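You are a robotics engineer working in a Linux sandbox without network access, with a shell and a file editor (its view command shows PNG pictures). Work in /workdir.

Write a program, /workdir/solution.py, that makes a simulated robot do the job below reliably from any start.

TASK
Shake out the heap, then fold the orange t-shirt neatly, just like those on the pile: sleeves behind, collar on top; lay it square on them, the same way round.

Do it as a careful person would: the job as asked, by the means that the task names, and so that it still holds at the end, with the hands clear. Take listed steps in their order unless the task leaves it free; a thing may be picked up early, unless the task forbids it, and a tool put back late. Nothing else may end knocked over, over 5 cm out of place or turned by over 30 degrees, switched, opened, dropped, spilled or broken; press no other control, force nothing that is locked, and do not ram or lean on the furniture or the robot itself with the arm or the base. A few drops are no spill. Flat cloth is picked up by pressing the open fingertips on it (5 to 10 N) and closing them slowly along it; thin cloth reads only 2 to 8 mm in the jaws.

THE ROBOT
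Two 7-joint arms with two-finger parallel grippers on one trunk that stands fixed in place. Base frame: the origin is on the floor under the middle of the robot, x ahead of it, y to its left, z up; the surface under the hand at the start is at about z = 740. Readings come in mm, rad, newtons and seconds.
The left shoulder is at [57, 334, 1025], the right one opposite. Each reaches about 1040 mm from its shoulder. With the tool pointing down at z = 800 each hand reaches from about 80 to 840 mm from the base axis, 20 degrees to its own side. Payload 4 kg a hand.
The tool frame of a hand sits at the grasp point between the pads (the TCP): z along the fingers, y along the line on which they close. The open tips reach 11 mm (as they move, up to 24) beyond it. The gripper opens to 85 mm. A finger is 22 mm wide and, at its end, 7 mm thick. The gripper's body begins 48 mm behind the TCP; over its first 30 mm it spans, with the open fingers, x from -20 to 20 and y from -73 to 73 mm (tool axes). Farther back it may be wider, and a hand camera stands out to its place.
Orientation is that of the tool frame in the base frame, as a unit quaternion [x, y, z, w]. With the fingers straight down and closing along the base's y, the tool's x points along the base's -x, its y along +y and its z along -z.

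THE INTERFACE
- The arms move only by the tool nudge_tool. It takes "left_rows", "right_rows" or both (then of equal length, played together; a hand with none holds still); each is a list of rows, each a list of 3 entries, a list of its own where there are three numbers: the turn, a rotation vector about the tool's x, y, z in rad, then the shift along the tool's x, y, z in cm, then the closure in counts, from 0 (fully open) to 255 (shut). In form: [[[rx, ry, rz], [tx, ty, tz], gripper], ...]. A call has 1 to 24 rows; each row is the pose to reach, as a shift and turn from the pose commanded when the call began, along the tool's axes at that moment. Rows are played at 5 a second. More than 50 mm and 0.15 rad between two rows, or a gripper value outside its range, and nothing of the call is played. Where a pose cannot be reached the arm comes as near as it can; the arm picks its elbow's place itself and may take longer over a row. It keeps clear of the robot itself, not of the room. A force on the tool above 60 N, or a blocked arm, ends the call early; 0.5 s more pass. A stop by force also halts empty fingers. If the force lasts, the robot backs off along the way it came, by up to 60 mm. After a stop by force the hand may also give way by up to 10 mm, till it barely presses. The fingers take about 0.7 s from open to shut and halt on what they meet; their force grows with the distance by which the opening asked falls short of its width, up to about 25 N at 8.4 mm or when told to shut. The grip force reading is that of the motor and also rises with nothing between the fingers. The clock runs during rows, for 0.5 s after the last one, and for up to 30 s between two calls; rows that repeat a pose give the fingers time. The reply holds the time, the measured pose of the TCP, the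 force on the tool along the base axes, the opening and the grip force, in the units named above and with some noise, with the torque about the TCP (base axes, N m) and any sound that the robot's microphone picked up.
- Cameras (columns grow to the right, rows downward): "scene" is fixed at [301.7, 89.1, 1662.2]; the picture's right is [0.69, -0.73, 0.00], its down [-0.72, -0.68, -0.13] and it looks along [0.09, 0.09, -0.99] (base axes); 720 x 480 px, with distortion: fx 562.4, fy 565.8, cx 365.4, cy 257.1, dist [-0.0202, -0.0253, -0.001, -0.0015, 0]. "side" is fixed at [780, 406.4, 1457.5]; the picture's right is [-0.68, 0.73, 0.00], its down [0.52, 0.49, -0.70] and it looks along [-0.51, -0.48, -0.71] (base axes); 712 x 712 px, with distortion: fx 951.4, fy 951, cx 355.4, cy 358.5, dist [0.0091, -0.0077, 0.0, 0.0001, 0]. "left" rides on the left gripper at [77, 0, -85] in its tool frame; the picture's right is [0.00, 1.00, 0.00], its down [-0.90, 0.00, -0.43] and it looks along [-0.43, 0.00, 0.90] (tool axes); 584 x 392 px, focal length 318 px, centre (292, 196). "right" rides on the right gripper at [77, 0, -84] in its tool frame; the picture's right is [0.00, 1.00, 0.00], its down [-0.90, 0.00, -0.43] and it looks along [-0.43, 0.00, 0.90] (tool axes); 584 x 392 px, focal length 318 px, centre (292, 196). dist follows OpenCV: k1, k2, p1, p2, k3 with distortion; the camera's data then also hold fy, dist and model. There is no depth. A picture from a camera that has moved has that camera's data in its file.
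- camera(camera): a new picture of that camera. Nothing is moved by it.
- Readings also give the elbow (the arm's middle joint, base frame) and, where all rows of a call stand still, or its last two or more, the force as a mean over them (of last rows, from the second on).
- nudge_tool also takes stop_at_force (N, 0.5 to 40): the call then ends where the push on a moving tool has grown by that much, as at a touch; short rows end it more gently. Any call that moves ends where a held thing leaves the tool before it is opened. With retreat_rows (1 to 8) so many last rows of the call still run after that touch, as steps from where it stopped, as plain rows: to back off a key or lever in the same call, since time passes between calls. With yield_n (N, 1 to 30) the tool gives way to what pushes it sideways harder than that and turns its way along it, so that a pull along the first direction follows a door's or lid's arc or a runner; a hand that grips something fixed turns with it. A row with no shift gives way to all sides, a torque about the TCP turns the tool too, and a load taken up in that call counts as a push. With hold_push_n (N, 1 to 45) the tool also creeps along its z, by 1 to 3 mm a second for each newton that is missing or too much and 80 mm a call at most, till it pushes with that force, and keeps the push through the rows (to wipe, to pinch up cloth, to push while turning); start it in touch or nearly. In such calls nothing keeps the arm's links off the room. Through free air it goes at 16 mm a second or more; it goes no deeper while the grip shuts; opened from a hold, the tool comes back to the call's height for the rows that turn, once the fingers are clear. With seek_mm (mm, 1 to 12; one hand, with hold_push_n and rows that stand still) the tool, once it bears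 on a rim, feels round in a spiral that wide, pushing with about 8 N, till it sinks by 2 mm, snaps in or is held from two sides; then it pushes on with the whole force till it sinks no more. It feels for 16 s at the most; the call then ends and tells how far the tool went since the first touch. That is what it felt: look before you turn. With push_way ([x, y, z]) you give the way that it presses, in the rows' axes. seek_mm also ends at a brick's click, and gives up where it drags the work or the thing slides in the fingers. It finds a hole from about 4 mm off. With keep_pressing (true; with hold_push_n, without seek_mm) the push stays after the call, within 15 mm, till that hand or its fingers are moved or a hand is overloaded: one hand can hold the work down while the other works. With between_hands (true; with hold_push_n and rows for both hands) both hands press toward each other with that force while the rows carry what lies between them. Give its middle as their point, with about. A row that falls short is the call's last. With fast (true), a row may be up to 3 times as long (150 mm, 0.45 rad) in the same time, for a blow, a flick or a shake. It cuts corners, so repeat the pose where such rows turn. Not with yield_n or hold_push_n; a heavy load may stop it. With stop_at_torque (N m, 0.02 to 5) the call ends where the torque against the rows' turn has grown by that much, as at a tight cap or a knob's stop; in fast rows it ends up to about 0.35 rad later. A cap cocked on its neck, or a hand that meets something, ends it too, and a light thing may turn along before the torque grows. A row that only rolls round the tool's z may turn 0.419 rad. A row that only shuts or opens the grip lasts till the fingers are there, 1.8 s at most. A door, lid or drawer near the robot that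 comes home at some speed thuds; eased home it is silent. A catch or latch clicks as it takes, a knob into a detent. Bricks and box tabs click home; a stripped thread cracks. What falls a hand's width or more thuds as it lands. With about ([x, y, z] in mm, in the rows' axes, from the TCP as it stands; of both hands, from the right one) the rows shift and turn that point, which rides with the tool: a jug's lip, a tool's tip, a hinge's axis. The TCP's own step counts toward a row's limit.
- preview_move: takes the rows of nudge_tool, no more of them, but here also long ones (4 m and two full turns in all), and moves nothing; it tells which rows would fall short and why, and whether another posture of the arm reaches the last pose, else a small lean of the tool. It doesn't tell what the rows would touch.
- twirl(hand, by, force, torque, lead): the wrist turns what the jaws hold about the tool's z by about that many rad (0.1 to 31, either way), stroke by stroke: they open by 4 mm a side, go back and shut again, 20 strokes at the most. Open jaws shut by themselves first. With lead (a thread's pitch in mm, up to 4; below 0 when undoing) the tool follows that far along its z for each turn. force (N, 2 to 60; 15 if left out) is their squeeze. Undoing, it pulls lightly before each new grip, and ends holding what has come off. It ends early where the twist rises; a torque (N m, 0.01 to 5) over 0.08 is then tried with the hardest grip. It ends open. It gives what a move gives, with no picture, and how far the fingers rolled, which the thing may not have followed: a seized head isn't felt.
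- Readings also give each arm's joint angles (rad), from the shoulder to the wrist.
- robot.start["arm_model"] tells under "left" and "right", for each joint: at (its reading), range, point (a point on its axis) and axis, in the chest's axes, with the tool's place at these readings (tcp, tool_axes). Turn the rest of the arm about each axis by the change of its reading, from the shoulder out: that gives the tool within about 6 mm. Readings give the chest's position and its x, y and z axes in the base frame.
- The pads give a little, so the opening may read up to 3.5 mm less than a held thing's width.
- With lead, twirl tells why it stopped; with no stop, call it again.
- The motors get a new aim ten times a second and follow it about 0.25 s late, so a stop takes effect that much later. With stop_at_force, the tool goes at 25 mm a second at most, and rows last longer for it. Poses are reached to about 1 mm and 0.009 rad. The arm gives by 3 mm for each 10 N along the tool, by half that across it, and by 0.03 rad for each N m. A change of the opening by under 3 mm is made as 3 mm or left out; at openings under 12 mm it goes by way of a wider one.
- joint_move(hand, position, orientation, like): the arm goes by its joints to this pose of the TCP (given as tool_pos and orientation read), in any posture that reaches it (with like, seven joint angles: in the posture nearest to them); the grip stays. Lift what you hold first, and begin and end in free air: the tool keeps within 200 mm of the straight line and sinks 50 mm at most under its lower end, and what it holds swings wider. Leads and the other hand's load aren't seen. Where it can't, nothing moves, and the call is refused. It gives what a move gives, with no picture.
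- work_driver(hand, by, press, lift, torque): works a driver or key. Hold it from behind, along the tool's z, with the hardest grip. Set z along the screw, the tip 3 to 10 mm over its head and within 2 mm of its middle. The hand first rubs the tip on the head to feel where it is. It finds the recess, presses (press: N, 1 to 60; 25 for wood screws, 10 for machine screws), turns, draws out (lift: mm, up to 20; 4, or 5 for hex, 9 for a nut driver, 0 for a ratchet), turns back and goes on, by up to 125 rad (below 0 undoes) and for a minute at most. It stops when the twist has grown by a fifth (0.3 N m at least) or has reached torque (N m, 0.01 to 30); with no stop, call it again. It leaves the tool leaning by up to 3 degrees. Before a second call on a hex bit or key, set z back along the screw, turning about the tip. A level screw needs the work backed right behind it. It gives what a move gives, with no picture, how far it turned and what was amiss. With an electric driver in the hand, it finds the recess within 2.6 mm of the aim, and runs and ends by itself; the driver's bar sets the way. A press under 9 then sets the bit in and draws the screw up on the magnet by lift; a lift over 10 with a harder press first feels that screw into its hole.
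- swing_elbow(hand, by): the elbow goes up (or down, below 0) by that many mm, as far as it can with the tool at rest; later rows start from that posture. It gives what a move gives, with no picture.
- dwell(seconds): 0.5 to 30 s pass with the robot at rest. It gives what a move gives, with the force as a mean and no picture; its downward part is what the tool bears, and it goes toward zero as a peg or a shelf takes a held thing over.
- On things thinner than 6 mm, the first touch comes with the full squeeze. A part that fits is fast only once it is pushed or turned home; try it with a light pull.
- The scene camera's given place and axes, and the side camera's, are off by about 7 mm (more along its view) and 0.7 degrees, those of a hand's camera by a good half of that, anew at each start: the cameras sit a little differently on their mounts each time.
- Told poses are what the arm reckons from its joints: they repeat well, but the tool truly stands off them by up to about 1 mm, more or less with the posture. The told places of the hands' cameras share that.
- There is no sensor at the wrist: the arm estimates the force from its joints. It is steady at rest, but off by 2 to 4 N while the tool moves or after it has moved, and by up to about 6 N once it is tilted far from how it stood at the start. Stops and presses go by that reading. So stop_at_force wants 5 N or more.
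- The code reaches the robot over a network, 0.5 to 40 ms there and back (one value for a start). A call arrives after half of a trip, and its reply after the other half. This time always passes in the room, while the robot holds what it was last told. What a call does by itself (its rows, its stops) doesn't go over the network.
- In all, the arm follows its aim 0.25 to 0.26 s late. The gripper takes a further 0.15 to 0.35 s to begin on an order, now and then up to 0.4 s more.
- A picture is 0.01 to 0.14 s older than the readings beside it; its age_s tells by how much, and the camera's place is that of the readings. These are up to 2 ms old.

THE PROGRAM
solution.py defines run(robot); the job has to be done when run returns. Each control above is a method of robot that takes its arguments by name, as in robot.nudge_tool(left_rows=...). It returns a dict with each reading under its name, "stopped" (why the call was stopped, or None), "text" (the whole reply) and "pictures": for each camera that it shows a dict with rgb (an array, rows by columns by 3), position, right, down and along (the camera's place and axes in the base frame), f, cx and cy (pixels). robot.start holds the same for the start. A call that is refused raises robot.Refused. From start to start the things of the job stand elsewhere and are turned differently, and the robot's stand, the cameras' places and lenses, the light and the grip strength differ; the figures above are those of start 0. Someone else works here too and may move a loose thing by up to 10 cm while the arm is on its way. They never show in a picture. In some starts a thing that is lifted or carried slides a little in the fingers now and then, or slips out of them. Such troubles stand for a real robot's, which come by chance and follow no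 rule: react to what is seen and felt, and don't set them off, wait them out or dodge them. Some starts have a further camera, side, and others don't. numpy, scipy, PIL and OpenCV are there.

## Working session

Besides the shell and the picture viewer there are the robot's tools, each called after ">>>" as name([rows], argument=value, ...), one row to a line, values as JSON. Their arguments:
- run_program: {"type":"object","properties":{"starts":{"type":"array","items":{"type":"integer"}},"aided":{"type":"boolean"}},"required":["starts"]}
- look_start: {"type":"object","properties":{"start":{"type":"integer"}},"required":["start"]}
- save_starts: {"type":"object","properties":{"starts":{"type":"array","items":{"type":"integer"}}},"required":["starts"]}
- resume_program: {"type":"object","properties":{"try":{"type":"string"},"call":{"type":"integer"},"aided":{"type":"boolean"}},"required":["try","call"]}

Start 0 reads:
time_s: 0.0
left_tool_pos: [529.9, 320.7, 1016.7]
left_orientation: [-0.001, 1.0, 0.0, 0.0]
left_ft_force: [0.0, 0.0, 0.0]
left_torque: [0.0, 0.0, 0.0]
left_width: 85.1
left_grasp_force: 0.2
left_joint angles: [-0.668, 0.853, -1.492, 1.407, 0.852, 1.62, 2.412]
left_elbow: [298.9, 533.0, 1305.9]
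right_tool_pos: [447.3, -106.1, 1105.7]
right_orientation: [-0.001, 1.0, 0.0, -0.001]
right_ft_force: [0.0, 0.0, 0.0]
right_torque: [0.0, 0.0, 0.0]
right_width: 85.1
right_grasp_force: 0.1
right_joint angles: [0.267, 0.351, -0.387, 1.265, 0.129, 1.552, 2.506]
right_elbow: [199.1, -298.1, 1420.9]
chest position: [-0.2, 0.0, 1024.9]
chest axes: [[1.0, 0.0003, 0.0], [-0.0003, 1.0, 0.0], [0.0, 0.0, 1.0]]
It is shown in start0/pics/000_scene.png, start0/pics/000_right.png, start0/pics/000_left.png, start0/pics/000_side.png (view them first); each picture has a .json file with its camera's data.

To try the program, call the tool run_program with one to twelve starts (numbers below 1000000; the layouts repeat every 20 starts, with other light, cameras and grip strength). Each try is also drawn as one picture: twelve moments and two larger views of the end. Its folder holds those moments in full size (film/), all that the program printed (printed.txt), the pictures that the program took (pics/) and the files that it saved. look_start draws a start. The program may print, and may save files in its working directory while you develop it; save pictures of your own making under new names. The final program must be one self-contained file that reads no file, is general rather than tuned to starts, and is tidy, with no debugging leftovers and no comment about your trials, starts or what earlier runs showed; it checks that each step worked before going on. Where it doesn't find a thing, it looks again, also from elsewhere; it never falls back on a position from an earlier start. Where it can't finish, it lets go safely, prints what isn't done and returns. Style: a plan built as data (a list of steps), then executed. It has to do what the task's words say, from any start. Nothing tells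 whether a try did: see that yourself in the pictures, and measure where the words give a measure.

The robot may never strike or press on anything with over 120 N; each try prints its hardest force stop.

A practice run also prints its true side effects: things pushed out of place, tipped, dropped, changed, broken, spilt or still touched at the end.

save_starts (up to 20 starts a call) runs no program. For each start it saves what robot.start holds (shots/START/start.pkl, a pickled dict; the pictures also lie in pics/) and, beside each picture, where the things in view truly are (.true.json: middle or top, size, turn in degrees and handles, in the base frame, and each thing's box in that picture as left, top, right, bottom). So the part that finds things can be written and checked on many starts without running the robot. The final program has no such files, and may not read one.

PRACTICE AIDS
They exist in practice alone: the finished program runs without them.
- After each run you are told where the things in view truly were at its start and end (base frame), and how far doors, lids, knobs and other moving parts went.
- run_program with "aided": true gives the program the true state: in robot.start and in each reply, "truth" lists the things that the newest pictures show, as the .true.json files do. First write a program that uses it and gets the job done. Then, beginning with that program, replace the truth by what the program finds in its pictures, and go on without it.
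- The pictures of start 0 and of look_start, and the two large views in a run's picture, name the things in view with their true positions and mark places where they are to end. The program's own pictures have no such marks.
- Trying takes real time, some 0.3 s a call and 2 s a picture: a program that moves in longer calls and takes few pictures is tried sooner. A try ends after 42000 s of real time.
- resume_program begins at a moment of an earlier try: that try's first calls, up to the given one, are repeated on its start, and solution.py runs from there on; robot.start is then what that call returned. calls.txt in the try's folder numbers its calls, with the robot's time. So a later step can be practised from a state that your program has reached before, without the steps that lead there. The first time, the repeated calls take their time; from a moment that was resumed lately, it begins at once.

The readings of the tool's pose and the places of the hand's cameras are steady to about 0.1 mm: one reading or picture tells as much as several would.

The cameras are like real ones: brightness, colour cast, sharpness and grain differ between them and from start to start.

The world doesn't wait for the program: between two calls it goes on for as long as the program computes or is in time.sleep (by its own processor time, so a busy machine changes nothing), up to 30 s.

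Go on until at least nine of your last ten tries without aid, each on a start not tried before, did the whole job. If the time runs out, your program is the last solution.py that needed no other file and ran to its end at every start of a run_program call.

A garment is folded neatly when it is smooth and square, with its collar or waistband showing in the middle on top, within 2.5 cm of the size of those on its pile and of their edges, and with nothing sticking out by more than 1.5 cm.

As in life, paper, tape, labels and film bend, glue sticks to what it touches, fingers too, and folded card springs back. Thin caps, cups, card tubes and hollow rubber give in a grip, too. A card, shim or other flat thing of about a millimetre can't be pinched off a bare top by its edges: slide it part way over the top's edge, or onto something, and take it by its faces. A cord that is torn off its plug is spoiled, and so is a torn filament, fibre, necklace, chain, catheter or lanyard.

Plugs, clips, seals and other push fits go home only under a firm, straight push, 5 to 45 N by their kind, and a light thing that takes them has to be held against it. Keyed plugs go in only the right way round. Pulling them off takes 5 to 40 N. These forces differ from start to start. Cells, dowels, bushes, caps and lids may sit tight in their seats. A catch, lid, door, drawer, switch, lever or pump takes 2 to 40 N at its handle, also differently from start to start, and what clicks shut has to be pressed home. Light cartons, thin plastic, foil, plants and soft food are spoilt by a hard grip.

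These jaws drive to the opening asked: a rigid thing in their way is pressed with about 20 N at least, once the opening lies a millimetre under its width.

```bash
cd /workdir; ls -laR . | head -60; nproc; free -g; python3 -c "import numpy, scipy, cv2, PIL; print(numpy.__version__, scipy.__version__, cv2.__version__, PIL.__version__)"; python3 --version
```

```text
.:
total 16
drwxr-xr-x  4 agent agent 4096 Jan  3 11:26 .
drwxr-xr-x 22 root  root  4096 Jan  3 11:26 ..
drwxr-xr-x  2 agent agent 4096 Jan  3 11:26 pics
drwxr-xr-x  3 agent agent 4096 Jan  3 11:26 start0

./pics:
total 8
drwxr-xr-x 2 agent agent 4096 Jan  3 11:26 .
drwxr-xr-x 4 agent agent 4096 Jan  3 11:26 ..

./start0:
total 12
drwxr-xr-x 3 agent agent 4096 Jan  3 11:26 .
drwxr-xr-x 4 agent agent 4096 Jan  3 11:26 ..
drwxr-xr-x 2 agent agent 4096 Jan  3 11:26 pics

./start0/pics:
total 1720
drwxr-xr-x 2 agent agent   4096 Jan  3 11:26 .
drwxr-xr-x 3 agent agent   4096 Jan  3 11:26 ..
-rw-r--r-- 1 agent agent    193 Jan  1  1970 000_left.json
-rw-r--r-- 1 agent agent 283691 Jan  1  1970 000_left.png
-rw-r--r-- 1 agent agent    194 Jan  1  1970 000_right.json
-rw-r--r-- 1 agent agent 282405 Jan  1  1970 000_right.png
-rw-r--r-- 1 agent agent    274 Jan  1  1970 000_scene.json
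-rw-r--r-- 1 agent agent 527629 Jan  1  1970 000_scene.png
-rw-r--r-- 1 agent agent    268 Jan  1  1970 000_side.json
-rw-r--r-- 1 agent agent 637498 Jan  1  1970 000_side.png
2
               total        used        free      shared  buff/cache   available
Mem:               3           0           3           0           0           3
Swap:              0           0           0
2.3.5 1.16.1 4.12.0 12.3.0
Python 3.13.15
```

View /workdir/start0/pics/000_scene.png

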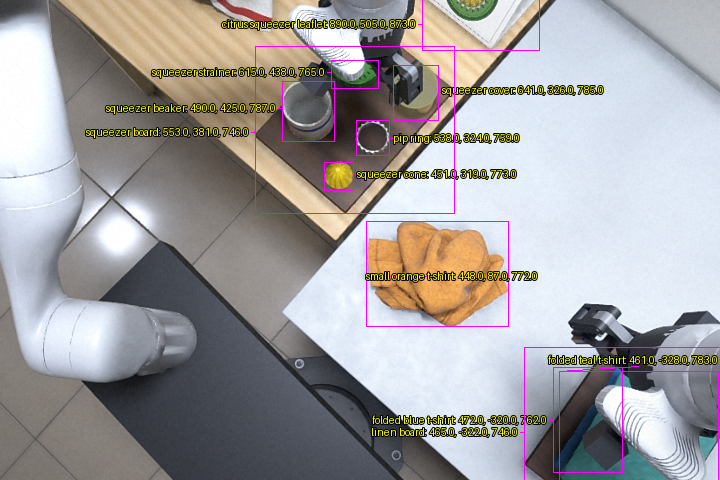

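View /workdir/start0/pics/000_side.png

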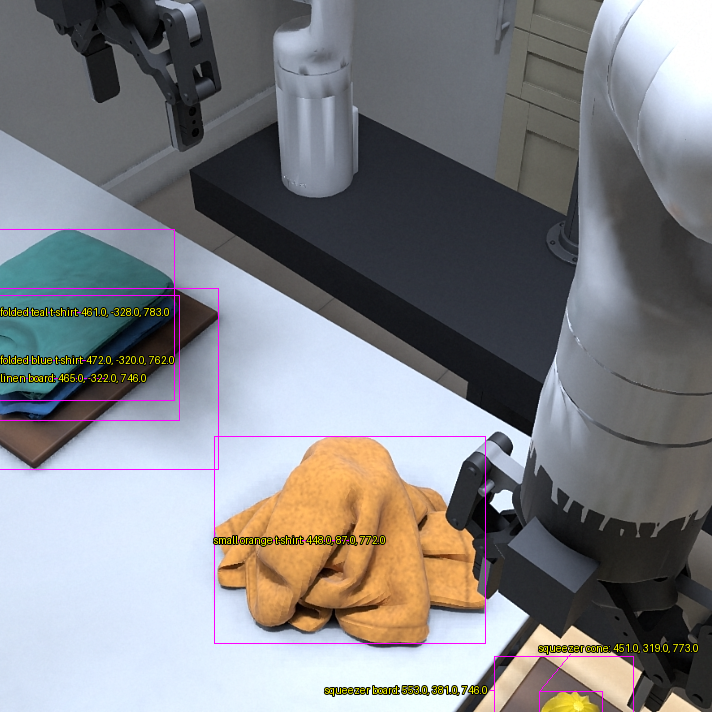

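View /workdir/start0/pics/000_left.png

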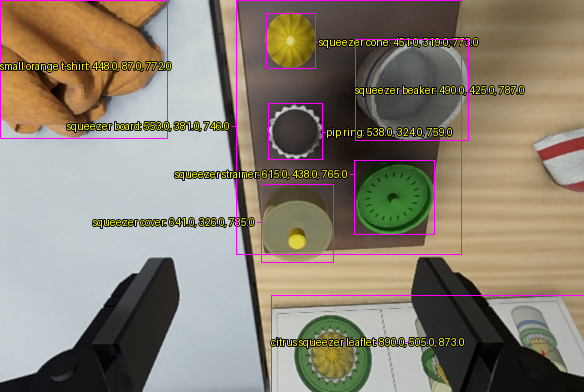

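View /workdir/start0/pics/000_right.png

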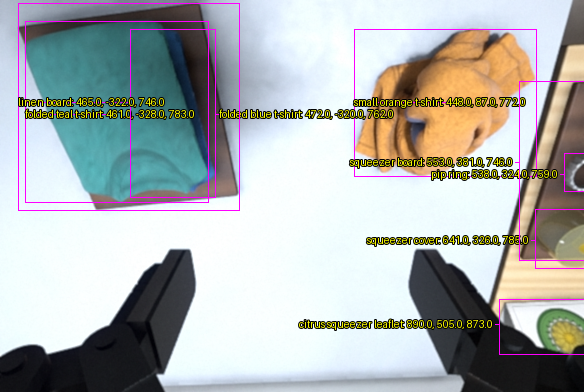

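>>> save_starts(starts=[0,1,2,3,4,5,6,7,8,9,10,11,12,13,14,15,16,17,18,19])

```text
shots/0: start.pkl, pics/000_scene.true.json, pics/000_right.true.json, pics/000_left.true.json, pics/000_side.true.json
shots/1: start.pkl, pics/000_scene.true.json, pics/000_right.true.json, pics/000_left.true.json, pics/000_side.true.json
shots/2: start.pkl, pics/000_scene.true.json, pics/000_right.true.json, pics/000_left.true.json, pics/000_side.true.json
shots/3: start.pkl, pics/000_scene.true.json, pics/000_right.true.json, pics/000_left.true.json, pics/000_side.true.json
shots/4: start.pkl, pics/000_scene.true.json, pics/000_right.true.json, pics/000_left.true.json, pics/000_side.true.json
shots/5: start.pkl, pics/000_scene.true.json, pics/000_right.true.json, pics/000_left.true.json, pics/000_side.true.json
shots/6: start.pkl, pics/000_scene.true.json, pics/000_right.true.json, pics/000_left.true.json, pics/000_side.true.json
shots/7: start.pkl, pics/000_scene.true.json, pics/000_right.true.json, pics/000_left.true.json, pics/000_side.true.json
shots/8: start.pkl, pics/000_scene.true.json, pics/000_right.true.json, pics/000_left.true.json, pics/000_side.true.json
shots/9: start.pkl, pics/000_scene.true.json, pics/000_right.true.json, pics/000_left.true.json, pics/000_side.true.json
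shots/10: start.pkl, pics/000_scene.true.json, pics/000_right.true.json, pics/000_left.true.json, pics/000_side.true.json
shots/11: start.pkl, pics/000_scene.true.json, pics/000_right.true.json, pics/000_left.true.json, pics/000_side.true.json
shots/12: start.pkl, pics/000_scene.true.json, pics/000_right.true.json, pics/000_left.true.json, pics/000_side.true.json
shots/13: start.pkl, pics/000_scene.true.json, pics/000_right.true.json, pics/000_left.true.json, pics/000_side.true.json
shots/14: start.pkl, pics/000_scene.true.json, pics/000_right.true.json, pics/000_left.true.json, pics/000_side.true.json
shots/15: start.pkl, pics/000_scene.true.json, pics/000_right.true.json, pics/000_left.true.json, pics/000_side.true.json
shots/16: start.pkl, pics/000_scene.true.json, pics/000_right.true.json, pics/000_left.true.json, pics/000_side.true.json
shots/17: start.pkl, pics/000_scene.true.json, pics/000_right.true.json, pics/000_left.true.json, pics/000_side.true.json
shots/18: start.pkl, pics/000_scene.true.json, pics/000_right.true.json, pics/000_left.true.json, pics/000_side.true.json
shots/19: start.pkl, pics/000_scene.true.json, pics/000_right.true.json, pics/000_left.true.json, pics/000_side.true.json
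```

```bash
cd /workdir; cat start0/pics/*.json; pip list 2>/dev/null; which gcc g++ cc clang
```

```text
{"position": [453.4, 320.4, 1102.4], "right": [-0.0018, 1.0, 0.0008], "down": [0.9027, 0.0013, 0.4303], "along": [0.4303, 0.0015, -0.9027], "f": 317.7, "cx": 292.0, "cy": 196.0, "age_s": 0.041}{"position": [370.8, -106.3, 1191.3], "right": [-0.0016, 1.0, -0.0001], "down": [0.9033, 0.0015, 0.4291], "along": [0.4291, 0.0006, -0.9033], "f": 317.7, "cx": 292.0, "cy": 196.0, "age_s": 0.04}{"position": [301.7, 89.1, 1662.2], "right": [0.6882, -0.7255, 0.0], "down": [-0.7197, -0.6826, -0.127], "along": [0.0921, 0.0874, -0.9919], "f": 562.4, "cx": 365.4, "cy": 257.1, "fy": 565.8, "dist": [-0.0202, -0.0253, -0.001, -0.0015, 0], "model": "radial", "age_s": 0.109}{"position": [780.0, 406.4, 1457.5], "right": [-0.682, 0.7313, 0.0], "down": [0.5206, 0.4855, -0.7023], "along": [-0.5136, -0.479, -0.7119], "f": 951.4, "cx": 355.4, "cy": 358.5, "fy": 951.0, "dist": [0.0091, -0.0077, 0.0, 0.0001, 0], "model": "radial", "age_s": 0.06}which: no gcc in (/usr/local/sbin:/usr/local/bin:/usr/sbin:/usr/bin:/sbin:/bin)
which: no g++ in (/usr/local/sbin:/usr/local/bin:/usr/sbin:/usr/bin:/sbin:/bin)
which: no cc in (/usr/local/sbin:/usr/local/bin:/usr/sbin:/usr/bin:/sbin:/bin)
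which: no clang in (/usr/local/sbin:/usr/local/bin:/usr/sbin:/usr/bin:/sbin:/bin)
```

```bash
cd /workdir; ls shots/0 shots/0/pics; cat shots/0/pics/000_scene.true.json; echo; python3 -c "
import pickle
s=pickle.load(open('shots/0/start.pkl','rb'))
for k,v in s.items():
    if k=='pictures':
        for c,p in v.items(): print(c,{a:(b if a!='rgb' else b.shape) for a,b in p.items()})
    else: print(k,':',v)
"
```

```text
shots/0:
pics
start.pkl

shots/0/pics:
000_left.json
000_left.png
000_left.true.json
000_right.json
000_right.png
000_right.true.json
000_scene.json
000_scene.png
000_scene.true.json
000_side.json
000_side.png
000_side.true.json
{"time_s": 0.0, "things": [{"name": "small orange t-shirt", "centre": [448.0, 87.0, 772.0], "corners": [[353.0, 140.0, 742.0], [510.0, -18.0, 743.0], [544.0, 28.0, 744.0], [411.0, 209.0, 748.0]], "top_z": 851.0, "own_corners": [[527.0, 85.0, 741.0], [454.0, 83.0, 741.0], [408.0, 190.0, 741.0], [496.0, 6.0, 741.0]], "lies_open": 0.2, "neck": [366.0, 118.0, 745.0], "box": [366, 221, 508, 326]}, {"name": "squeezer cover", "centre": [641.0, 326.0, 785.0], "size": [79.0, 79.0, 66.0], "yaw": -87.0, "tilt": 0, "foot_top_z": [752.0, 818.0], "box": [393, 65, 438, 120]}, {"name": "pip ring", "centre": [538.0, 324.0, 759.0], "size": [58.0, 58.0, 14.0], "yaw": -87.0, "tilt": 0, "foot_top_z": [752.0, 766.0], "box": [356, 120, 389, 155]}, {"name": "squeezer cone", "centre": [451.0, 319.0, 773.0], "size": [47.0, 47.0, 42.0], "yaw": -87.0, "tilt": 0, "foot_top_z": [752.0, 794.0], "box": [324, 162, 353, 190]}, {"name": "squeezer beaker", "centre": [490.0, 425.0, 787.0], "size": [80.0, 80.0, 70.0], "yaw": -87.0, "tilt": 0, "foot_top_z": [752.0, 822.0], "box": [282, 81, 334, 141]}, {"name": "squeezer board", "centre": [553.0, 381.0, 746.0], "size":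 [210.0, 290.0, 12.0], "yaw": -87.0, "tilt": 0, "foot_top_z": [740.0, 752.0], "box": [255, 46, 454, 213]}, {"name": "squeezer strainer", "centre": [615.0, 438.0, 765.0], "size": [88.0, 88.0, 27.0], "yaw": -87.0, "tilt": 0, "foot_top_z": [752.0, 779.0], "box": [331, 60, 378, 88]}, {"name": "folded teal t-shirt", "centre": [461.0, -328.0, 783.0], "size": [189.0, 229.0, 21.0], "yaw": -82.0, "tilt": 0, "foot_top_z": [773.0, 794.0], "box": [559, 371, 718, 517]}, {"name": "folded blue t-shirt", "centre": [472.0, -320.0, 762.0], "size": [189.0, 229.0, 21.0], "yaw": -85.0, "tilt": 0, "foot_top_z": [750.0, 774.0], "box": [553, 367, 622, 472]}, {"name": "linen board", "centre": [465.0, -322.0, 746.0], "size": [230.0, 260.0, 12.0], "yaw": -84.0, "tilt": 0, "foot_top_z": [740.0, 752.0], "box": [524, 347, 726, 517]}, {"name": "citrus squeezer leaflet", "centre": [890.0, 505.0, 873.0], "size": [420.0, 193.0, 265.0], "yaw": -87.0, "tilt": 0, "foot_top_z": [740.0, 1005.0], "box": [422, -5, 539, 50]}]}
stopped : None
text : time_s: 0.0
left_tool_pos: [529.9, 320.7, 1016.7]
left_orientation: [-0.001, 1.0, 0.0, 0.0]
left_ft_force: [0.0, 0.0, 0.0]
left_torque: [0.0, 0.0, 0.0]
left_width: 85.1
left_grasp_force: 0.2
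left_joint angles: [-0.668, 0.853, -1.492, 1.407, 0.852, 1.62, 2.412]
left_elbow: [298.9, 533.0, 1305.9]
right_tool_pos: [447.3, -106.1, 1105.7]
right_orientation: [-0.001, 1.0, 0.0, -0.001]
right_ft_force: [0.0, 0.0, 0.0]
right_torque: [0.0, 0.0, 0.0]
right_width: 85.1
right_grasp_force: 0.1
right_joint angles: [0.267, 0.351, -0.387, 1.265, 0.129, 1.552, 2.506]
right_elbow: [199.1, -298.1, 1420.9]
chest position: [-0.2, 0.0, 1024.9]
chest axes: [[1.0, 0.0003, 0.0], [-0.0003, 1.0, 0.0], [0.0, 0.0, 1.0]]
time_s : 0.0
left_tool_pos : [529.9, 320.7, 1016.7]
left_orientation : [-0.001, 1.0, 0.0, 0.0]
left_ft_force : [0.0, 0.0, 0.0]
left_torque : [0.0, 0.0, 0.0]
left_width : 85.1
left_grasp_force : 0.2
left_joint angles : [-0.668, 0.853, -1.492, 1.407, 0.852, 1.62, 2.412]
left_elbow : [298.9, 533.0, 1305.9]
right_tool_pos : [447.3, -106.1, 1105.7]
right_orientation : [-0.001, 1.0, 0.0, -0.001]
right_ft_force : [0.0, 0.0, 0.0]
right_torque : [0.0, 0.0, 0.0]
right_width : 85.1
right_grasp_force : 0.1
right_joint angles : [0.267, 0.351, -0.387, 1.265, 0.129, 1.552, 2.506]
right_elbow : [199.1, -298.1, 1420.9]
chest position : [-0.2, 0.0, 1024.9]
chest axes : [[1.0, 0.0003, 0.0], [-0.0003, 1.0, 0.0], [0.0, 0.0, 1.0]]
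scene {'position': array([ 301.7,   89.1, 1662.2]), 'right': array([ 0.6882, -0.7255,  0.    ]), 'down': array([-0.7197, -0.6826, -0.127 ]), 'along': array([ 0.0921,  0.0874, -0.9919]), 'f': 562.4, 'cx': 365.4, 'cy': 257.1, 'fy': 565.8, 'dist': array([-0.0202, -0.0253, -0.001 , -0.0015,  0.    ]), 'model': 'radial', 'age_s': 0.109, 'rgb': (480, 720, 3)}
right {'position': array([ 370.8, -106.3, 1191.3]), 'right': array([-1.6e-03,  1.0e+00, -1.0e-04]), 'down': array([0.9033, 0.0015, 0.4291]), 'along': array([ 4.291e-01,  6.000e-04, -9.033e-01]), 'f': 317.7, 'cx': 292.0, 'cy': 196.0, 'age_s': 0.04, 'rgb': (392, 584, 3)}
left {'position': array([ 453.4,  320.4, 1102.4]), 'right': array([-1.8e-03,  1.0e+00,  8.0e-04]), 'down': array([0.9027, 0.0013, 0.4303]), 'along': array([ 0.4303,  0.0015, -0.9027]), 'f': 317.7, 'cx': 292.0, 'cy': 196.0, 'age_s': 0.041, 'rgb': (392, 584, 3)}
side {'position': array([ 780. ,  406.4, 1457.5]), 'right': array([-0.682 ,  0.7313,  0.    ]), 'down': array([ 0.5206,  0.4855, -0.7023]), 'along': array([-0.5136, -0.479 , -0.7119]), 'f': 951.4, 'cx': 355.4, 'cy': 358.5, 'fy': 951.0, 'dist': array([ 0.0091, -0.0077,  0.    ,  0.0001,  0.    ]), 'model': 'radial', 'age_s': 0.06, 'rgb': (712, 712, 3)}
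arm_model : {'left': {'at': [-0.66811, 0.85364, -1.49226, 1.40743, 0.85155, 1.61932, 2.41257], 'range': [[-3.05433, 3.05433], [-2.19911, 2.19911], [-3.05433, 3.05433], [0.03491, 2.53073], [-3.05433, 3.05433], [-2.04204, 2.04204], [-3.05433, 3.05433]], 'point': [[60.0, 330.0, -128.4], [56.7, 334.2, 0.0], [177.2, 437.5, 138.3], [298.7, 532.7, 281.3], [451.1, 391.2, 296.2], [530.0, 320.7, 301.4], [529.9, 320.5, 133.9]], 'axis': [[0.0, 0.0, -1.0], [-0.6195, 0.785, 0.0], [0.5917, 0.4669, 0.6572], [0.4657, 0.4675, -0.7514], [0.7456, -0.6647, 0.0486], [0.6654, 0.7465, 0.0], [0.0, -0.0001, -1.0]], 'slides': [False, False, False, False, False, False, False], 'tcp': [529.9, 320.5, -8.1], 'tool_axes': [[-1.0, -0.0009, 0.0], [-0.0009, 1.0, -0.0001], [0.0, -0.0001, -1.0]]}, 'right': {'at': [0.26756, 0.35029, -0.38659, 1.26519, 0.1295, 1.5516, 2.50682], 'range': [[-3.05433, 3.05433], [-2.19911, 2.19911], [-3.05433, 3.05433], [0.03491, 2.53073], [-3.05433, 3.05433], [-2.04204, 2.04204], [-3.05433, 3.05433]], 'point': [[60.0, -330.0, -128.4], [61.4, -335.2, 0.0], [132.8, -322.2, 197.6], [198.7, -298.1, 396.0], [362.6, -169.3, 392.5], [447.7, -106.3, 390.4], [447.4, -106.2, 222.9]], 'axis': [[0.0, 0.0, 1.0], [-0.2644, 0.9644, 0.0], [-0.331, -0.0908, -0.9392], [-0.5864, 0.7996, 0.1294], [-0.8046, -0.5935, 0.0207], [-0.5936, 0.8048, 0.0004], [0.0014, 0.0005, 1.0]], 'slides': [False, False, False, False, False, False, False], 'tcp': [447.2, -106.3, 80.9], 'tool_axes': [[-1.0, -0.0006, 0.0014], [-0.0006, 1.0, -0.0005], [-0.0014, -0.0005, -1.0]]}}
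```

```bash
cd /workdir; mkdir -p view; python3 -c "
import pickle, numpy as np, cv2, json, glob
for cam in ['scene','side','left','right']:
    ims=[]
    for i in range(20):
        s=pickle.load(open(f'shots/{i}/start.pkl','rb'))
        p=s['pictures'].get(cam)
        im=cv2.resize(p['rgb'],(480,320),interpolation=cv2.INTER_AREA) if p else np.zeros((320,480,3),np.uint8)
        im=np.ascontiguousarray(im[:,:,::-1])
        cv2.putText(im,str(i),(5,25),0,0.9,(0,0,255),2)
        ims.append(im)
    cv2.imwrite(f'view/all_{cam}.png',np.vstack([np.hstack(ims[r*4:r*4+4]) for r in range(5)]))
for i in range(20):
    s=pickle.load(open(f'shots/{i}/start.pkl','rb'))
    T={}
    for f in glob.glob(f'shots/{i}/pics/*.true.json'):
        d=json.load(open(f))
        d=d if isinstance(d,list) else d.get('things',d)
        for t in d: T[t['name']]=t
    print(i, s['left_tool_pos'], s['right_tool_pos'], s['chest position'])
    for c in ['scene','side']:
        p=s['pictures'].get(c)
        if p: print('   ',c,p['position'],p['along'],p['f'],p['rgb'].shape)
    for n,t in T.items():
        if 'shirt' in n or 'linen' in n: print('     ',{k:v for k,v in t.items() if k!='box'})
"
```

```text
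0 [529.9, 320.7, 1016.7] [447.3, -106.1, 1105.7] [-0.2, 0.0, 1024.9]
    scene [ 301.7   89.1 1662.2] [ 0.0921  0.0874 -0.9919] 562.4 (480, 720, 3)
    side [ 780.   406.4 1457.5] [-0.5136 -0.479  -0.7119] 951.4 (712, 712, 3)
      {'name': 'small orange t-shirt', 'centre': [448.0, 87.0, 772.0], 'corners': [[353.0, 140.0, 742.0], [510.0, -18.0, 743.0], [544.0, 28.0, 744.0], [411.0, 209.0, 748.0]], 'top_z': 851.0, 'own_corners': [[527.0, 85.0, 741.0], [454.0, 83.0, 741.0], [408.0, 190.0, 741.0], [496.0, 6.0, 741.0]], 'lies_open': 0.2, 'neck': [366.0, 118.0, 745.0]}
      {'name': 'folded teal t-shirt', 'centre': [461.0, -328.0, 783.0], 'size': [189.0, 229.0, 21.0], 'yaw': -82.0, 'tilt': 0, 'foot_top_z': [773.0, 794.0]}
      {'name': 'folded blue t-shirt', 'centre': [472.0, -320.0, 762.0], 'size': [189.0, 229.0, 21.0], 'yaw': -85.0, 'tilt': 0, 'foot_top_z': [750.0, 774.0]}
      {'name': 'linen board', 'centre': [465.0, -322.0, 746.0], 'size': [230.0, 260.0, 12.0], 'yaw': -84.0, 'tilt': 0, 'foot_top_z': [740.0, 752.0]}
1 [460.1, 290.6, 1057.5] [373.2, -47.9, 1046.7] [0.1, -0.0, 1024.8]
    scene [ 732.3  156.1 1605.3] [-0.3236 -0.0282 -0.9458] 664.7 (480, 720, 3)
    side [ 934.4 -489.1 1673.4] [-0.4335  0.5885 -0.6825] 951.4 (712, 712, 3)
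      {'name': 'small orange t-shirt', 'centre': [632.0, 192.0, 772.0], 'corners': [[530.0, 229.0, 742.0], [710.0, 98.0, 743.0], [736.0, 149.0, 744.0], [576.0, 306.0, 748.0]], 'top_z': 851.0, 'own_corners': [[711.0, 202.0, 741.0], [639.0, 189.0, 741.0], [575.0, 287.0, 741.0], [692.0, 119.0, 741.0]], 'lies_open': 0.2, 'neck': [546.0, 209.0, 745.0]}
2 [483.7, 399.2, 1034.4] [447.0, -109.1, 1063.7] [-0.0, -0.0, 1024.8]
    scene [ 383.7  100.4 1669.8] [ 0.1538  0.1752 -0.9724] 664.7 (480, 720, 3)
    side [1021.1 -241.3 1324.3] [-0.7102  0.4425 -0.5476] 888.8 (712, 712, 3)
      {'name': 'small orange t-shirt', 'centre': [651.0, 142.0, 772.0], 'corners': [[547.0, 173.0, 742.0], [735.0, 54.0, 743.0], [758.0, 106.0, 744.0], [588.0, 253.0, 748.0]], 'top_z': 851.0, 'own_corners': [[729.0, 158.0, 741.0], [658.0, 140.0, 741.0], [589.0, 233.0, 741.0], [716.0, 74.0, 741.0]], 'lies_open': 0.21, 'neck': [565.0, 154.0, 745.0]}
      {'name': 'folded teal t-shirt', 'centre': [692.0, -222.0, 783.0], 'size': [189.0, 229.0, 21.0], 'yaw': -113.0, 'tilt': 0, 'foot_top_z': [773.0, 794.0]}
      {'name': 'folded blue t-shirt', 'centre': [700.0, -218.0, 762.0], 'size': [189.0, 229.0, 21.0], 'yaw': -116.0, 'tilt': 0, 'foot_top_z': [750.0, 774.0]}
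      {'name': 'linen board', 'centre': [698.0, -220.0, 746.0], 'size': [230.0, 260.0, 12.0], 'yaw': -114.0, 'tilt': 0, 'foot_top_z': [740.0, 752.0]}
3 [472.6, 267.4, 1026.3] [527.7, -127.5, 1021.1] [0.1, -0.0, 1024.8]
    scene [ 700.1   44.9 1578.5] [-0.3799  0.0381 -0.9242] 664.7 (480, 720, 3)
    side [ 377.3 -457.9 1363. ] [ 0.1025  0.8261 -0.5542] 951.4 (712, 712, 3)
      {'name': 'small orange t-shirt', 'centre': [605.0, 123.0, 772.0], 'corners': [[496.0, 126.0, 742.0], [708.0, 58.0, 743.0], [718.0, 115.0, 744.0], [516.0, 214.0, 748.0]], 'top_z': 851.0, 'own_corners': [[677.0, 157.0, 741.0], [613.0, 122.0, 741.0], [522.0, 195.0, 741.0], [685.0, 73.0, 741.0]], 'lies_open': 0.2, 'neck': [519.0, 112.0, 745.0]}
      {'name': 'folded teal t-shirt', 'centre': [549.0, -294.0, 783.0], 'size': [189.0, 229.0, 21.0], 'yaw': -68.0, 'tilt': 0, 'foot_top_z': [773.0, 794.0]}
      {'name': 'folded blue t-shirt', 'centre': [557.0, -287.0, 762.0], 'size': [189.0, 229.0, 21.0], 'yaw': -71.0, 'tilt': 0, 'foot_top_z': [750.0, 774.0]}
      {'name': 'linen board', 'centre': [552.0, -288.0, 746.0], 'size': [230.0, 260.0, 12.0], 'yaw': -70.0, 'tilt': 0, 'foot_top_z': [740.0, 752.0]}
4 [438.9, 481.9, 1045.4] [375.3, -19.4, 1070.2] [-0.1, -0.0, 1024.8]
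    scene [ 484.7  374.6 1647.4] [-0.1278 -0.2977 -0.9461] 664.7 (480, 720, 3)
    side [ 746.8 -131.9 1454.9] [-0.5184  0.4789 -0.7085] 861.0 (712, 712, 3)
      {'name': 'small orange t-shirt', 'centre': [501.0, 236.0, 772.0], 'corners': [[410.0, 295.0, 742.0], [555.0, 126.0, 743.0], [593.0, 169.0, 744.0], [473.0, 359.0, 748.0]], 'top_z': 851.0, 'own_corners': [[580.0, 227.0, 741.0], [507.0, 231.0, 741.0], [468.0, 341.0, 741.0], [543.0, 151.0, 741.0]], 'lies_open': 0.21, 'neck': [422.0, 271.0, 745.0]}
      {'name': 'folded teal t-shirt', 'centre': [492.0, -274.0, 783.0], 'size': [189.0, 229.0, 21.0], 'yaw': -105.0, 'tilt': 0, 'foot_top_z': [773.0, 794.0]}
      {'name': 'folded blue t-shirt', 'centre': [502.0, -274.0, 762.0], 'size': [189.0, 229.0, 21.0], 'yaw': -108.0, 'tilt': 0, 'foot_top_z': [750.0, 774.0]}
      {'name': 'linen board', 'centre': [498.0, -271.0, 746.0], 'size': [230.0, 260.0, 12.0], 'yaw': -106.0, 'tilt': 0, 'foot_top_z': [740.0, 752.0]}
5 [452.2, -83.9, 1051.7] [427.3, -459.3, 1089.2] [-0.0, -0.2, 1024.7]
    scene [ 695.4 -290.5 1640.2] [-0.4589 -0.059  -0.8865] 664.7 (480, 720, 3)
    side [  96.2 -889.8 1322.8] [ 0.4397  0.6912 -0.5736] 875.3 (712, 712, 3)
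      {'name': 'small orange t-shirt', 'centre': [390.0, -582.0, 772.0], 'corners': [[332.0, -491.0, 742.0], [395.0, -704.0, 743.0], [447.0, -680.0, 744.0], [415.0, -458.0, 748.0]], 'top_z': 851.0, 'own_corners': [[459.0, -622.0, 741.0], [394.0, -589.0, 741.0], [403.0, -473.0, 741.0], [394.0, -677.0, 741.0]], 'lies_open': 0.2, 'neck': [333.0, -517.0, 745.0]}
6 [542.7, -28.3, 1095.3] [420.7, -465.3, 1108.2] [-0.1, -0.1, 1024.9]
    scene [ 735.9 -194.3 1667.8] [-0.3634 -0.1268 -0.923 ] 664.7 (480, 720, 3)
    side [ 215.9 -843.8 1354.6] [ 0.4805  0.694  -0.5361] 951.4 (712, 712, 3)
      {'name': 'small orange t-shirt', 'centre': [605.0, -478.0, 772.0], 'corners': [[581.0, -372.0, 742.0], [568.0, -594.0, 743.0], [625.0, -589.0, 744.0], [671.0, -369.0, 748.0]], 'top_z': 851.0, 'own_corners': [[656.0, -539.0, 741.0], [606.0, -485.0, 741.0], [655.0, -379.0, 741.0], [576.0, -568.0, 741.0]], 'lies_open': 0.21, 'neck': [573.0, -397.0, 745.0]}
      {'name': 'folded teal t-shirt', 'centre': [365.0, -734.0, 783.0], 'size': [189.0, 229.0, 21.0], 'yaw': -128.0, 'tilt': 0, 'foot_top_z': [773.0, 794.0]}
      {'name': 'folded blue t-shirt', 'centre': [377.0, -737.0, 762.0], 'size': [189.0, 229.0, 21.0], 'yaw': -131.0, 'tilt': 0, 'foot_top_z': [750.0, 774.0]}
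7 [454.8, -68.9, 1056.8] [393.7, -487.9, 1110.8] [-0.1, -0.1, 1024.8]
    scene [  63.9  -54.5 1952.2] [ 0.2609 -0.2808 -0.9236] 664.7 (480, 720, 3)
    side [ 156.1 -659.6 1522.9] [ 0.3082  0.5647 -0.7656] 951.4 (712, 712, 3)
      {'name': 'small orange t-shirt', 'centre': [392.0, -386.0, 772.0], 'corners': [[322.0, -303.0, 742.0], [412.0, -507.0, 743.0], [461.0, -476.0, 744.0], [401.0, -260.0, 748.0]], 'top_z': 851.0, 'own_corners': [[465.0, -417.0, 741.0], [397.0, -393.0, 741.0], [391.0, -276.0, 741.0], [407.0, -480.0, 741.0]], 'lies_open': 0.21, 'neck': [327.0, -329.0, 745.0]}
      {'name': 'folded teal t-shirt', 'centre': [361.0, -743.0, 783.0], 'size': [189.0, 229.0, 21.0], 'yaw': -90.0, 'tilt': 0, 'foot_top_z': [773.0, 794.0]}
      {'name': 'folded blue t-shirt', 'centre': [371.0, -740.0, 762.0], 'size': [189.0, 229.0, 21.0], 'yaw': -93.0, 'tilt': 0, 'foot_top_z': [750.0, 774.0]}
      {'name': 'linen board', 'centre': [366.0, -739.0, 746.0], 'size': [230.0, 260.0, 12.0], 'yaw': -91.0, 'tilt': 0, 'foot_top_z': [740.0, 752.0]}
8 [418.2, 192.1, 1106.6] [428.7, -166.9, 1108.5] [0.0, -0.0, 1024.8]
    scene [ 683.1   74.6 1583.5] [-0.3771 -0.0836 -0.9224] 664.7 (480, 720, 3)
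    side [ 227.9 -478.3 1371.8] [ 0.3134  0.7716 -0.5536] 951.4 (712, 712, 3)
      {'name': 'small orange t-shirt', 'centre': [539.0, 15.0, 772.0], 'corners': [[451.0, 79.0, 742.0], [588.0, -97.0, 743.0], [627.0, -55.0, 744.0], [516.0, 141.0, 748.0]], 'top_z': 851.0, 'own_corners': [[617.0, 3.0, 741.0], [545.0, 11.0, 741.0], [511.0, 122.0, 741.0], [577.0, -71.0, 741.0]], 'lies_open': 0.21, 'neck': [461.0, 55.0, 745.0]}
9 [454.0, -77.0, 1106.7] [432.3, -454.8, 1092.7] [-0.1, -0.1, 1024.8]
    scene [ 610.9 -314.5 1605.9] [-0.2491  0.0701 -0.9659] 664.7 (480, 720, 3)
    side [ 266.6 -771.6 1378.6] [ 0.2902  0.699  -0.6536] 951.4 (712, 712, 3)
      {'name': 'small orange t-shirt', 'centre': [525.0, -381.0, 772.0], 'corners': [[418.0, -362.0, 742.0], [618.0, -460.0, 743.0], [635.0, -406.0, 744.0], [450.0, -279.0, 748.0]], 'top_z': 851.0, 'own_corners': [[600.0, -358.0, 741.0], [532.0, -383.0, 741.0], [453.0, -298.0, 741.0], [597.0, -443.0, 741.0]], 'lies_open': 0.21, 'neck': [438.0, -380.0, 745.0]}
10 [437.4, 140.9, 1067.0] [403.0, -222.8, 1100.0] [-0.1, -0.1, 1024.8]
    scene [ 687.6  -32.5 1584.3] [-0.3753 -0.0142 -0.9268] 664.7 (480, 720, 3)
    side [ 459.9 -608.2 1328.2] [-0.0192  0.8247 -0.5652] 951.4 (712, 712, 3)
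      {'name': 'small orange t-shirt', 'centre': [572.0, -113.0, 772.0], 'corners': [[487.0, -46.0, 742.0], [617.0, -227.0, 743.0], [658.0, -186.0, 744.0], [554.0, 13.0, 748.0]], 'top_z': 851.0, 'own_corners': [[650.0, -128.0, 741.0], [578.0, -118.0, 741.0], [548.0, -5.0, 741.0], [607.0, -201.0, 741.0]], 'lies_open': 0.21, 'neck': [496.0, -70.0, 745.0]}
      {'name': 'folded teal t-shirt', 'centre': [498.0, -463.0, 783.0], 'size': [189.0, 229.0, 21.0], 'yaw': -92.0, 'tilt': 0, 'foot_top_z': [773.0, 794.0]}
      {'name': 'folded blue t-shirt', 'centre': [511.0, -458.0, 762.0], 'size': [189.0, 229.0, 21.0], 'yaw': -95.0, 'tilt': 0, 'foot_top_z': [750.0, 774.0]}
      {'name': 'linen board', 'centre': [504.0, -458.0, 746.0], 'size': [230.0, 260.0, 12.0], 'yaw': -93.0, 'tilt': 0, 'foot_top_z': [740.0, 752.0]}
11 [487.4, 324.4, 1013.1] [449.0, -99.6, 1085.2] [-0.1, -0.0, 1024.5]
    scene [ 118.7  144.  1631.1] [ 0.3789 -0.0457 -0.9243] 664.7 (480, 720, 3)
    side [ 924.3  412.1 1805.2] [-0.4945 -0.3764 -0.7834] 951.4 (712, 712, 3)
      {'name': 'small orange t-shirt', 'centre': [407.0, 59.0, 772.0], 'corners': [[311.0, 110.0, 742.0], [471.0, -45.0, 743.0], [504.0, 1.0, 744.0], [368.0, 180.0, 748.0]], 'top_z': 851.0, 'own_corners': [[486.0, 58.0, 741.0], [414.0, 55.0, 741.0], [365.0, 161.0, 741.0], [457.0, -22.0, 741.0]], 'lies_open': 0.2, 'neck': [325.0, 88.0, 745.0]}
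      {'name': 'folded teal t-shirt', 'centre': [384.0, -392.0, 783.0], 'size': [189.0, 229.0, 21.0], 'yaw': -109.0, 'tilt': 0, 'foot_top_z': [773.0, 794.0]}
      {'name': 'folded blue t-shirt', 'centre': [393.0, -393.0, 762.0], 'size': [189.0, 229.0, 21.0], 'yaw': -112.0, 'tilt': 0, 'foot_top_z': [750.0, 774.0]}
12 [418.8, 543.7, 1074.9] [376.3, 7.6, 1049.4] [0.0, -0.1, 1024.9]
    scene [ 570.3  186.7 1653.3] [-0.3451  0.0292 -0.9381] 664.7 (480, 720, 3)
    side [ 129.1  862.7 1368.9] [ 0.3482 -0.7521 -0.5595] 951.4 (712, 712, 3)
      {'name': 'small orange t-shirt', 'centre': [395.0, 395.0, 772.0], 'corners': [[303.0, 453.0, 742.0], [450.0, 286.0, 743.0], [487.0, 329.0, 744.0], [365.0, 518.0, 748.0]], 'top_z': 851.0, 'own_corners': [[474.0, 387.0, 741.0], [401.0, 390.0, 741.0], [361.0, 499.0, 741.0], [437.0, 310.0, 741.0]], 'lies_open': 0.21, 'neck': [315.0, 430.0, 745.0]}
      {'name': 'folded teal t-shirt', 'centre': [421.0, -41.0, 783.0], 'size': [189.0, 229.0, 21.0], 'yaw': -80.0, 'tilt': 0, 'foot_top_z': [773.0, 794.0]}
      {'name': 'folded blue t-shirt', 'centre': [432.0, -29.0, 762.0], 'size': [189.0, 229.0, 21.0], 'yaw': -83.0, 'tilt': 0, 'foot_top_z': [750.0, 774.0]}
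      {'name': 'linen board', 'centre': [425.0, -36.0, 746.0], 'size': [230.0, 260.0, 12.0], 'yaw': -81.0, 'tilt': 0, 'foot_top_z': [740.0, 752.0]}
13 [440.5, 131.3, 1044.7] [506.9, -197.0, 1019.3] [-0.1, 0.0, 1024.7]
    scene [ 251.7  173.5 1563.7] [ 0.2559 -0.3801 -0.8888] 664.7 (480, 720, 3)
    side [ 873.4 -253.  1327.8] [-0.7319  0.3656 -0.575 ] 951.4 (712, 712, 3)
      {'name': 'small orange t-shirt', 'centre': [469.0, 25.0, 772.0], 'corners': [[362.0, 44.0, 742.0], [563.0, -54.0, 743.0], [580.0, 1.0, 744.0], [394.0, 127.0, 748.0]], 'top_z': 851.0, 'own_corners': [[545.0, 49.0, 741.0], [477.0, 23.0, 741.0], [397.0, 108.0, 741.0], [542.0, -36.0, 741.0]], 'lies_open': 0.2, 'neck': [382.0, 26.0, 745.0]}
      {'name': 'folded teal t-shirt', 'centre': [476.0, -476.0, 783.0], 'size': [189.0, 229.0, 21.0], 'yaw': -82.0, 'tilt': 0, 'foot_top_z': [773.0, 794.0]}
      {'name': 'folded blue t-shirt', 'centre': [488.0, -466.0, 762.0], 'size': [189.0, 229.0, 21.0], 'yaw': -85.0, 'tilt': 0, 'foot_top_z': [750.0, 774.0]}
      {'name': 'linen board', 'centre': [481.0, -471.0, 746.0], 'size': [230.0, 260.0, 12.0], 'yaw': -83.0, 'tilt': 0, 'foot_top_z': [740.0, 752.0]}
14 [373.4, -43.4, 1009.7] [278.5, -365.9, 1088.8] [-0.0, -0.1, 1024.8]
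    scene [ 867.9 -367.7 1949.8] [-0.3746  0.1067 -0.921 ] 664.7 (480, 720, 3)
    side [ 709.    90.  1555.2] [-0.4061 -0.5231 -0.7493] 942.5 (712, 712, 3)
      {'name': 'small orange t-shirt', 'centre': [570.0, -464.0, 772.0], 'corners': [[468.0, -428.0, 742.0], [649.0, -557.0, 743.0], [675.0, -506.0, 744.0], [513.0, -350.0, 748.0]], 'top_z': 851.0, 'own_corners': [[649.0, -453.0, 741.0], [577.0, -467.0, 741.0], [513.0, -370.0, 741.0], [631.0, -536.0, 741.0]], 'lies_open': 0.21, 'neck': [485.0, -448.0, 745.0]}
15 [452.9, -79.1, 1063.2] [445.0, -506.8, 1067.5] [0.2, 0.1, 1024.9]
    scene [ 371.4 -347.3 1636. ] [ 0.1424  0.0674 -0.9875] 664.7 (480, 720, 3)
    side [ 926.6 -172.9 1444.2] [-0.693  -0.1727 -0.7   ] 790.0 (712, 712, 3)
      {'name': 'small orange t-shirt', 'centre': [530.0, -412.0, 772.0], 'corners': [[521.0, -303.0, 742.0], [477.0, -522.0, 743.0], [535.0, -525.0, 744.0], [610.0, -313.0, 748.0]], 'top_z': 851.0, 'own_corners': [[572.0, -479.0, 741.0], [530.0, -419.0, 741.0], [592.0, -321.0, 741.0], [489.0, -497.0, 741.0]], 'lies_open': 0.21, 'neck': [509.0, -327.0, 745.0]}
      {'name': 'folded teal t-shirt', 'centre': [210.0, -686.0, 783.0], 'size': [189.0, 229.0, 21.0], 'yaw': -146.0, 'tilt': 0, 'foot_top_z': [773.0, 794.0]}
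      {'name': 'folded blue t-shirt', 'centre': [216.0, -695.0, 762.0], 'size': [189.0, 229.0, 21.0], 'yaw': -148.0, 'tilt': 0, 'foot_top_z': [750.0, 774.0]}
      {'name': 'linen board', 'centre': [217.0, -688.0, 746.0], 'size': [230.0, 260.0, 12.0], 'yaw': -147.0, 'tilt': 0, 'foot_top_z': [740.0, 752.0]}
16 [432.6, 155.2, 1102.8] [430.0, -162.4, 1069.4] [-0.1, 0.2, 1025.0]
    scene [ 609.    -9.7 1643.3] [-0.1048  0.057  -0.9929] 660.3 (480, 720, 3)
    side [ 676.8 -602.5 1296.7] [-0.2112  0.8556 -0.4727] 951.4 (712, 712, 3)
      {'name': 'small orange t-shirt', 'centre': [641.0, -28.0, 772.0], 'corners': [[573.0, 57.0, 742.0], [659.0, -149.0, 743.0], [708.0, -119.0, 744.0], [652.0, 99.0, 748.0]], 'top_z': 851.0, 'own_corners': [[713.0, -60.0, 741.0], [645.0, -34.0, 741.0], [642.0, 82.0, 741.0], [654.0, -121.0, 741.0]], 'lies_open': 0.21, 'neck': [577.0, 31.0, 745.0]}
      {'name': 'folded teal t-shirt', 'centre': [607.0, -394.0, 783.0], 'size': [189.0, 229.0, 21.0], 'yaw': -78.0, 'tilt': 0, 'foot_top_z': [773.0, 794.0]}
      {'name': 'folded blue t-shirt', 'centre': [617.0, -383.0, 762.0], 'size': [189.0, 229.0, 21.0], 'yaw': -81.0, 'tilt': 0, 'foot_top_z': [750.0, 774.0]}
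      {'name': 'linen board', 'centre': [611.0, -389.0, 746.0], 'size': [230.0, 260.0, 12.0], 'yaw': -79.0, 'tilt': 0, 'foot_top_z': [740.0, 752.0]}
17 [375.9, -16.6, 1005.2] [414.0, -470.8, 1111.2] [-0.1, 0.1, 1024.9]
    scene [ 744.3 -370.6 1640.8] [-0.3403  0.1184 -0.9328] 664.7 (480, 720, 3)
    side [1221.6   77.1 1646.4] [-0.7159 -0.3322 -0.6141] 951.4 (712, 712, 3)
      {'name': 'small orange t-shirt', 'centre': [575.0, -528.0, 772.0], 'corners': [[568.0, -420.0, 742.0], [521.0, -638.0, 743.0], [579.0, -641.0, 744.0], [657.0, -431.0, 748.0]], 'top_z': 851.0, 'own_corners': [[617.0, -596.0, 741.0], [576.0, -536.0, 741.0], [639.0, -438.0, 741.0], [533.0, -613.0, 741.0]], 'lies_open': 0.2, 'neck': [556.0, -444.0, 745.0]}
      {'name': 'folded teal t-shirt', 'centre': [303.0, -740.0, 783.0], 'size': [189.0, 229.0, 21.0], 'yaw': -139.0, 'tilt': 0, 'foot_top_z': [773.0, 794.0]}
18 [415.6, 475.0, 1090.5] [373.4, 45.3, 1074.6] [-0.2, -0.3, 1024.9]
    scene [ 676.8  235.9 1617.7] [-0.4279  0.0696 -0.9012] 664.7 (480, 720, 3)
    side [ 895.7 -481.5 1529.5] [-0.4812  0.7272 -0.4895] 951.4 (712, 712, 3)
      {'name': 'small orange t-shirt', 'centre': [451.0, 421.0, 772.0], 'corners': [[362.0, 358.0, 742.0], [572.0, 432.0, 743.0], [546.0, 483.0, 744.0], [325.0, 440.0, 748.0]], 'top_z': 851.0, 'own_corners': [[487.0, 492.0, 741.0], [457.0, 425.0, 741.0], [341.0, 429.0, 741.0], [545.0, 430.0, 741.0]], 'lies_open': 0.21, 'neck': [389.0, 361.0, 745.0]}
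19 [484.4, 245.6, 1018.9] [508.0, -193.4, 1053.5] [-0.0, -0.2, 1024.7]
    scene [ 683.5  -71.7 1604.7] [-0.2914  0.1265 -0.9482] 664.7 (480, 720, 3)
    side [ 904.8  423.8 1347.7] [-0.5928 -0.5263 -0.6095] 951.4 (712, 712, 3)
      {'name': 'small orange t-shirt', 'centre': [614.0, 86.0, 772.0], 'corners': [[520.0, 141.0, 742.0], [673.0, -21.0, 743.0], [709.0, 25.0, 744.0], [579.0, 209.0, 748.0]], 'top_z': 851.0, 'own_corners': [[693.0, 82.0, 741.0], [620.0, 82.0, 741.0], [576.0, 190.0, 741.0], [660.0, 3.0, 741.0]], 'lies_open': 0.21, 'neck': [533.0, 118.0, 745.0]}
      {'name': 'folded teal t-shirt', 'centre': [557.0, -364.0, 783.0], 'size': [189.0, 229.0, 21.0], 'yaw': -83.0, 'tilt': 0, 'foot_top_z': [773.0, 794.0]}
      {'name': 'folded blue t-shirt', 'centre': [569.0, -352.0, 762.0], 'size': [189.0, 229.0, 21.0], 'yaw': -86.0, 'tilt': 0, 'foot_top_z': [750.0, 774.0]}
      {'name': 'linen board', 'centre': [562.0, -358.0, 746.0], 'size': [230.0, 260.0, 12.0], 'yaw': -85.0, 'tilt': 0, 'foot_top_z': [740.0, 752.0]}
```

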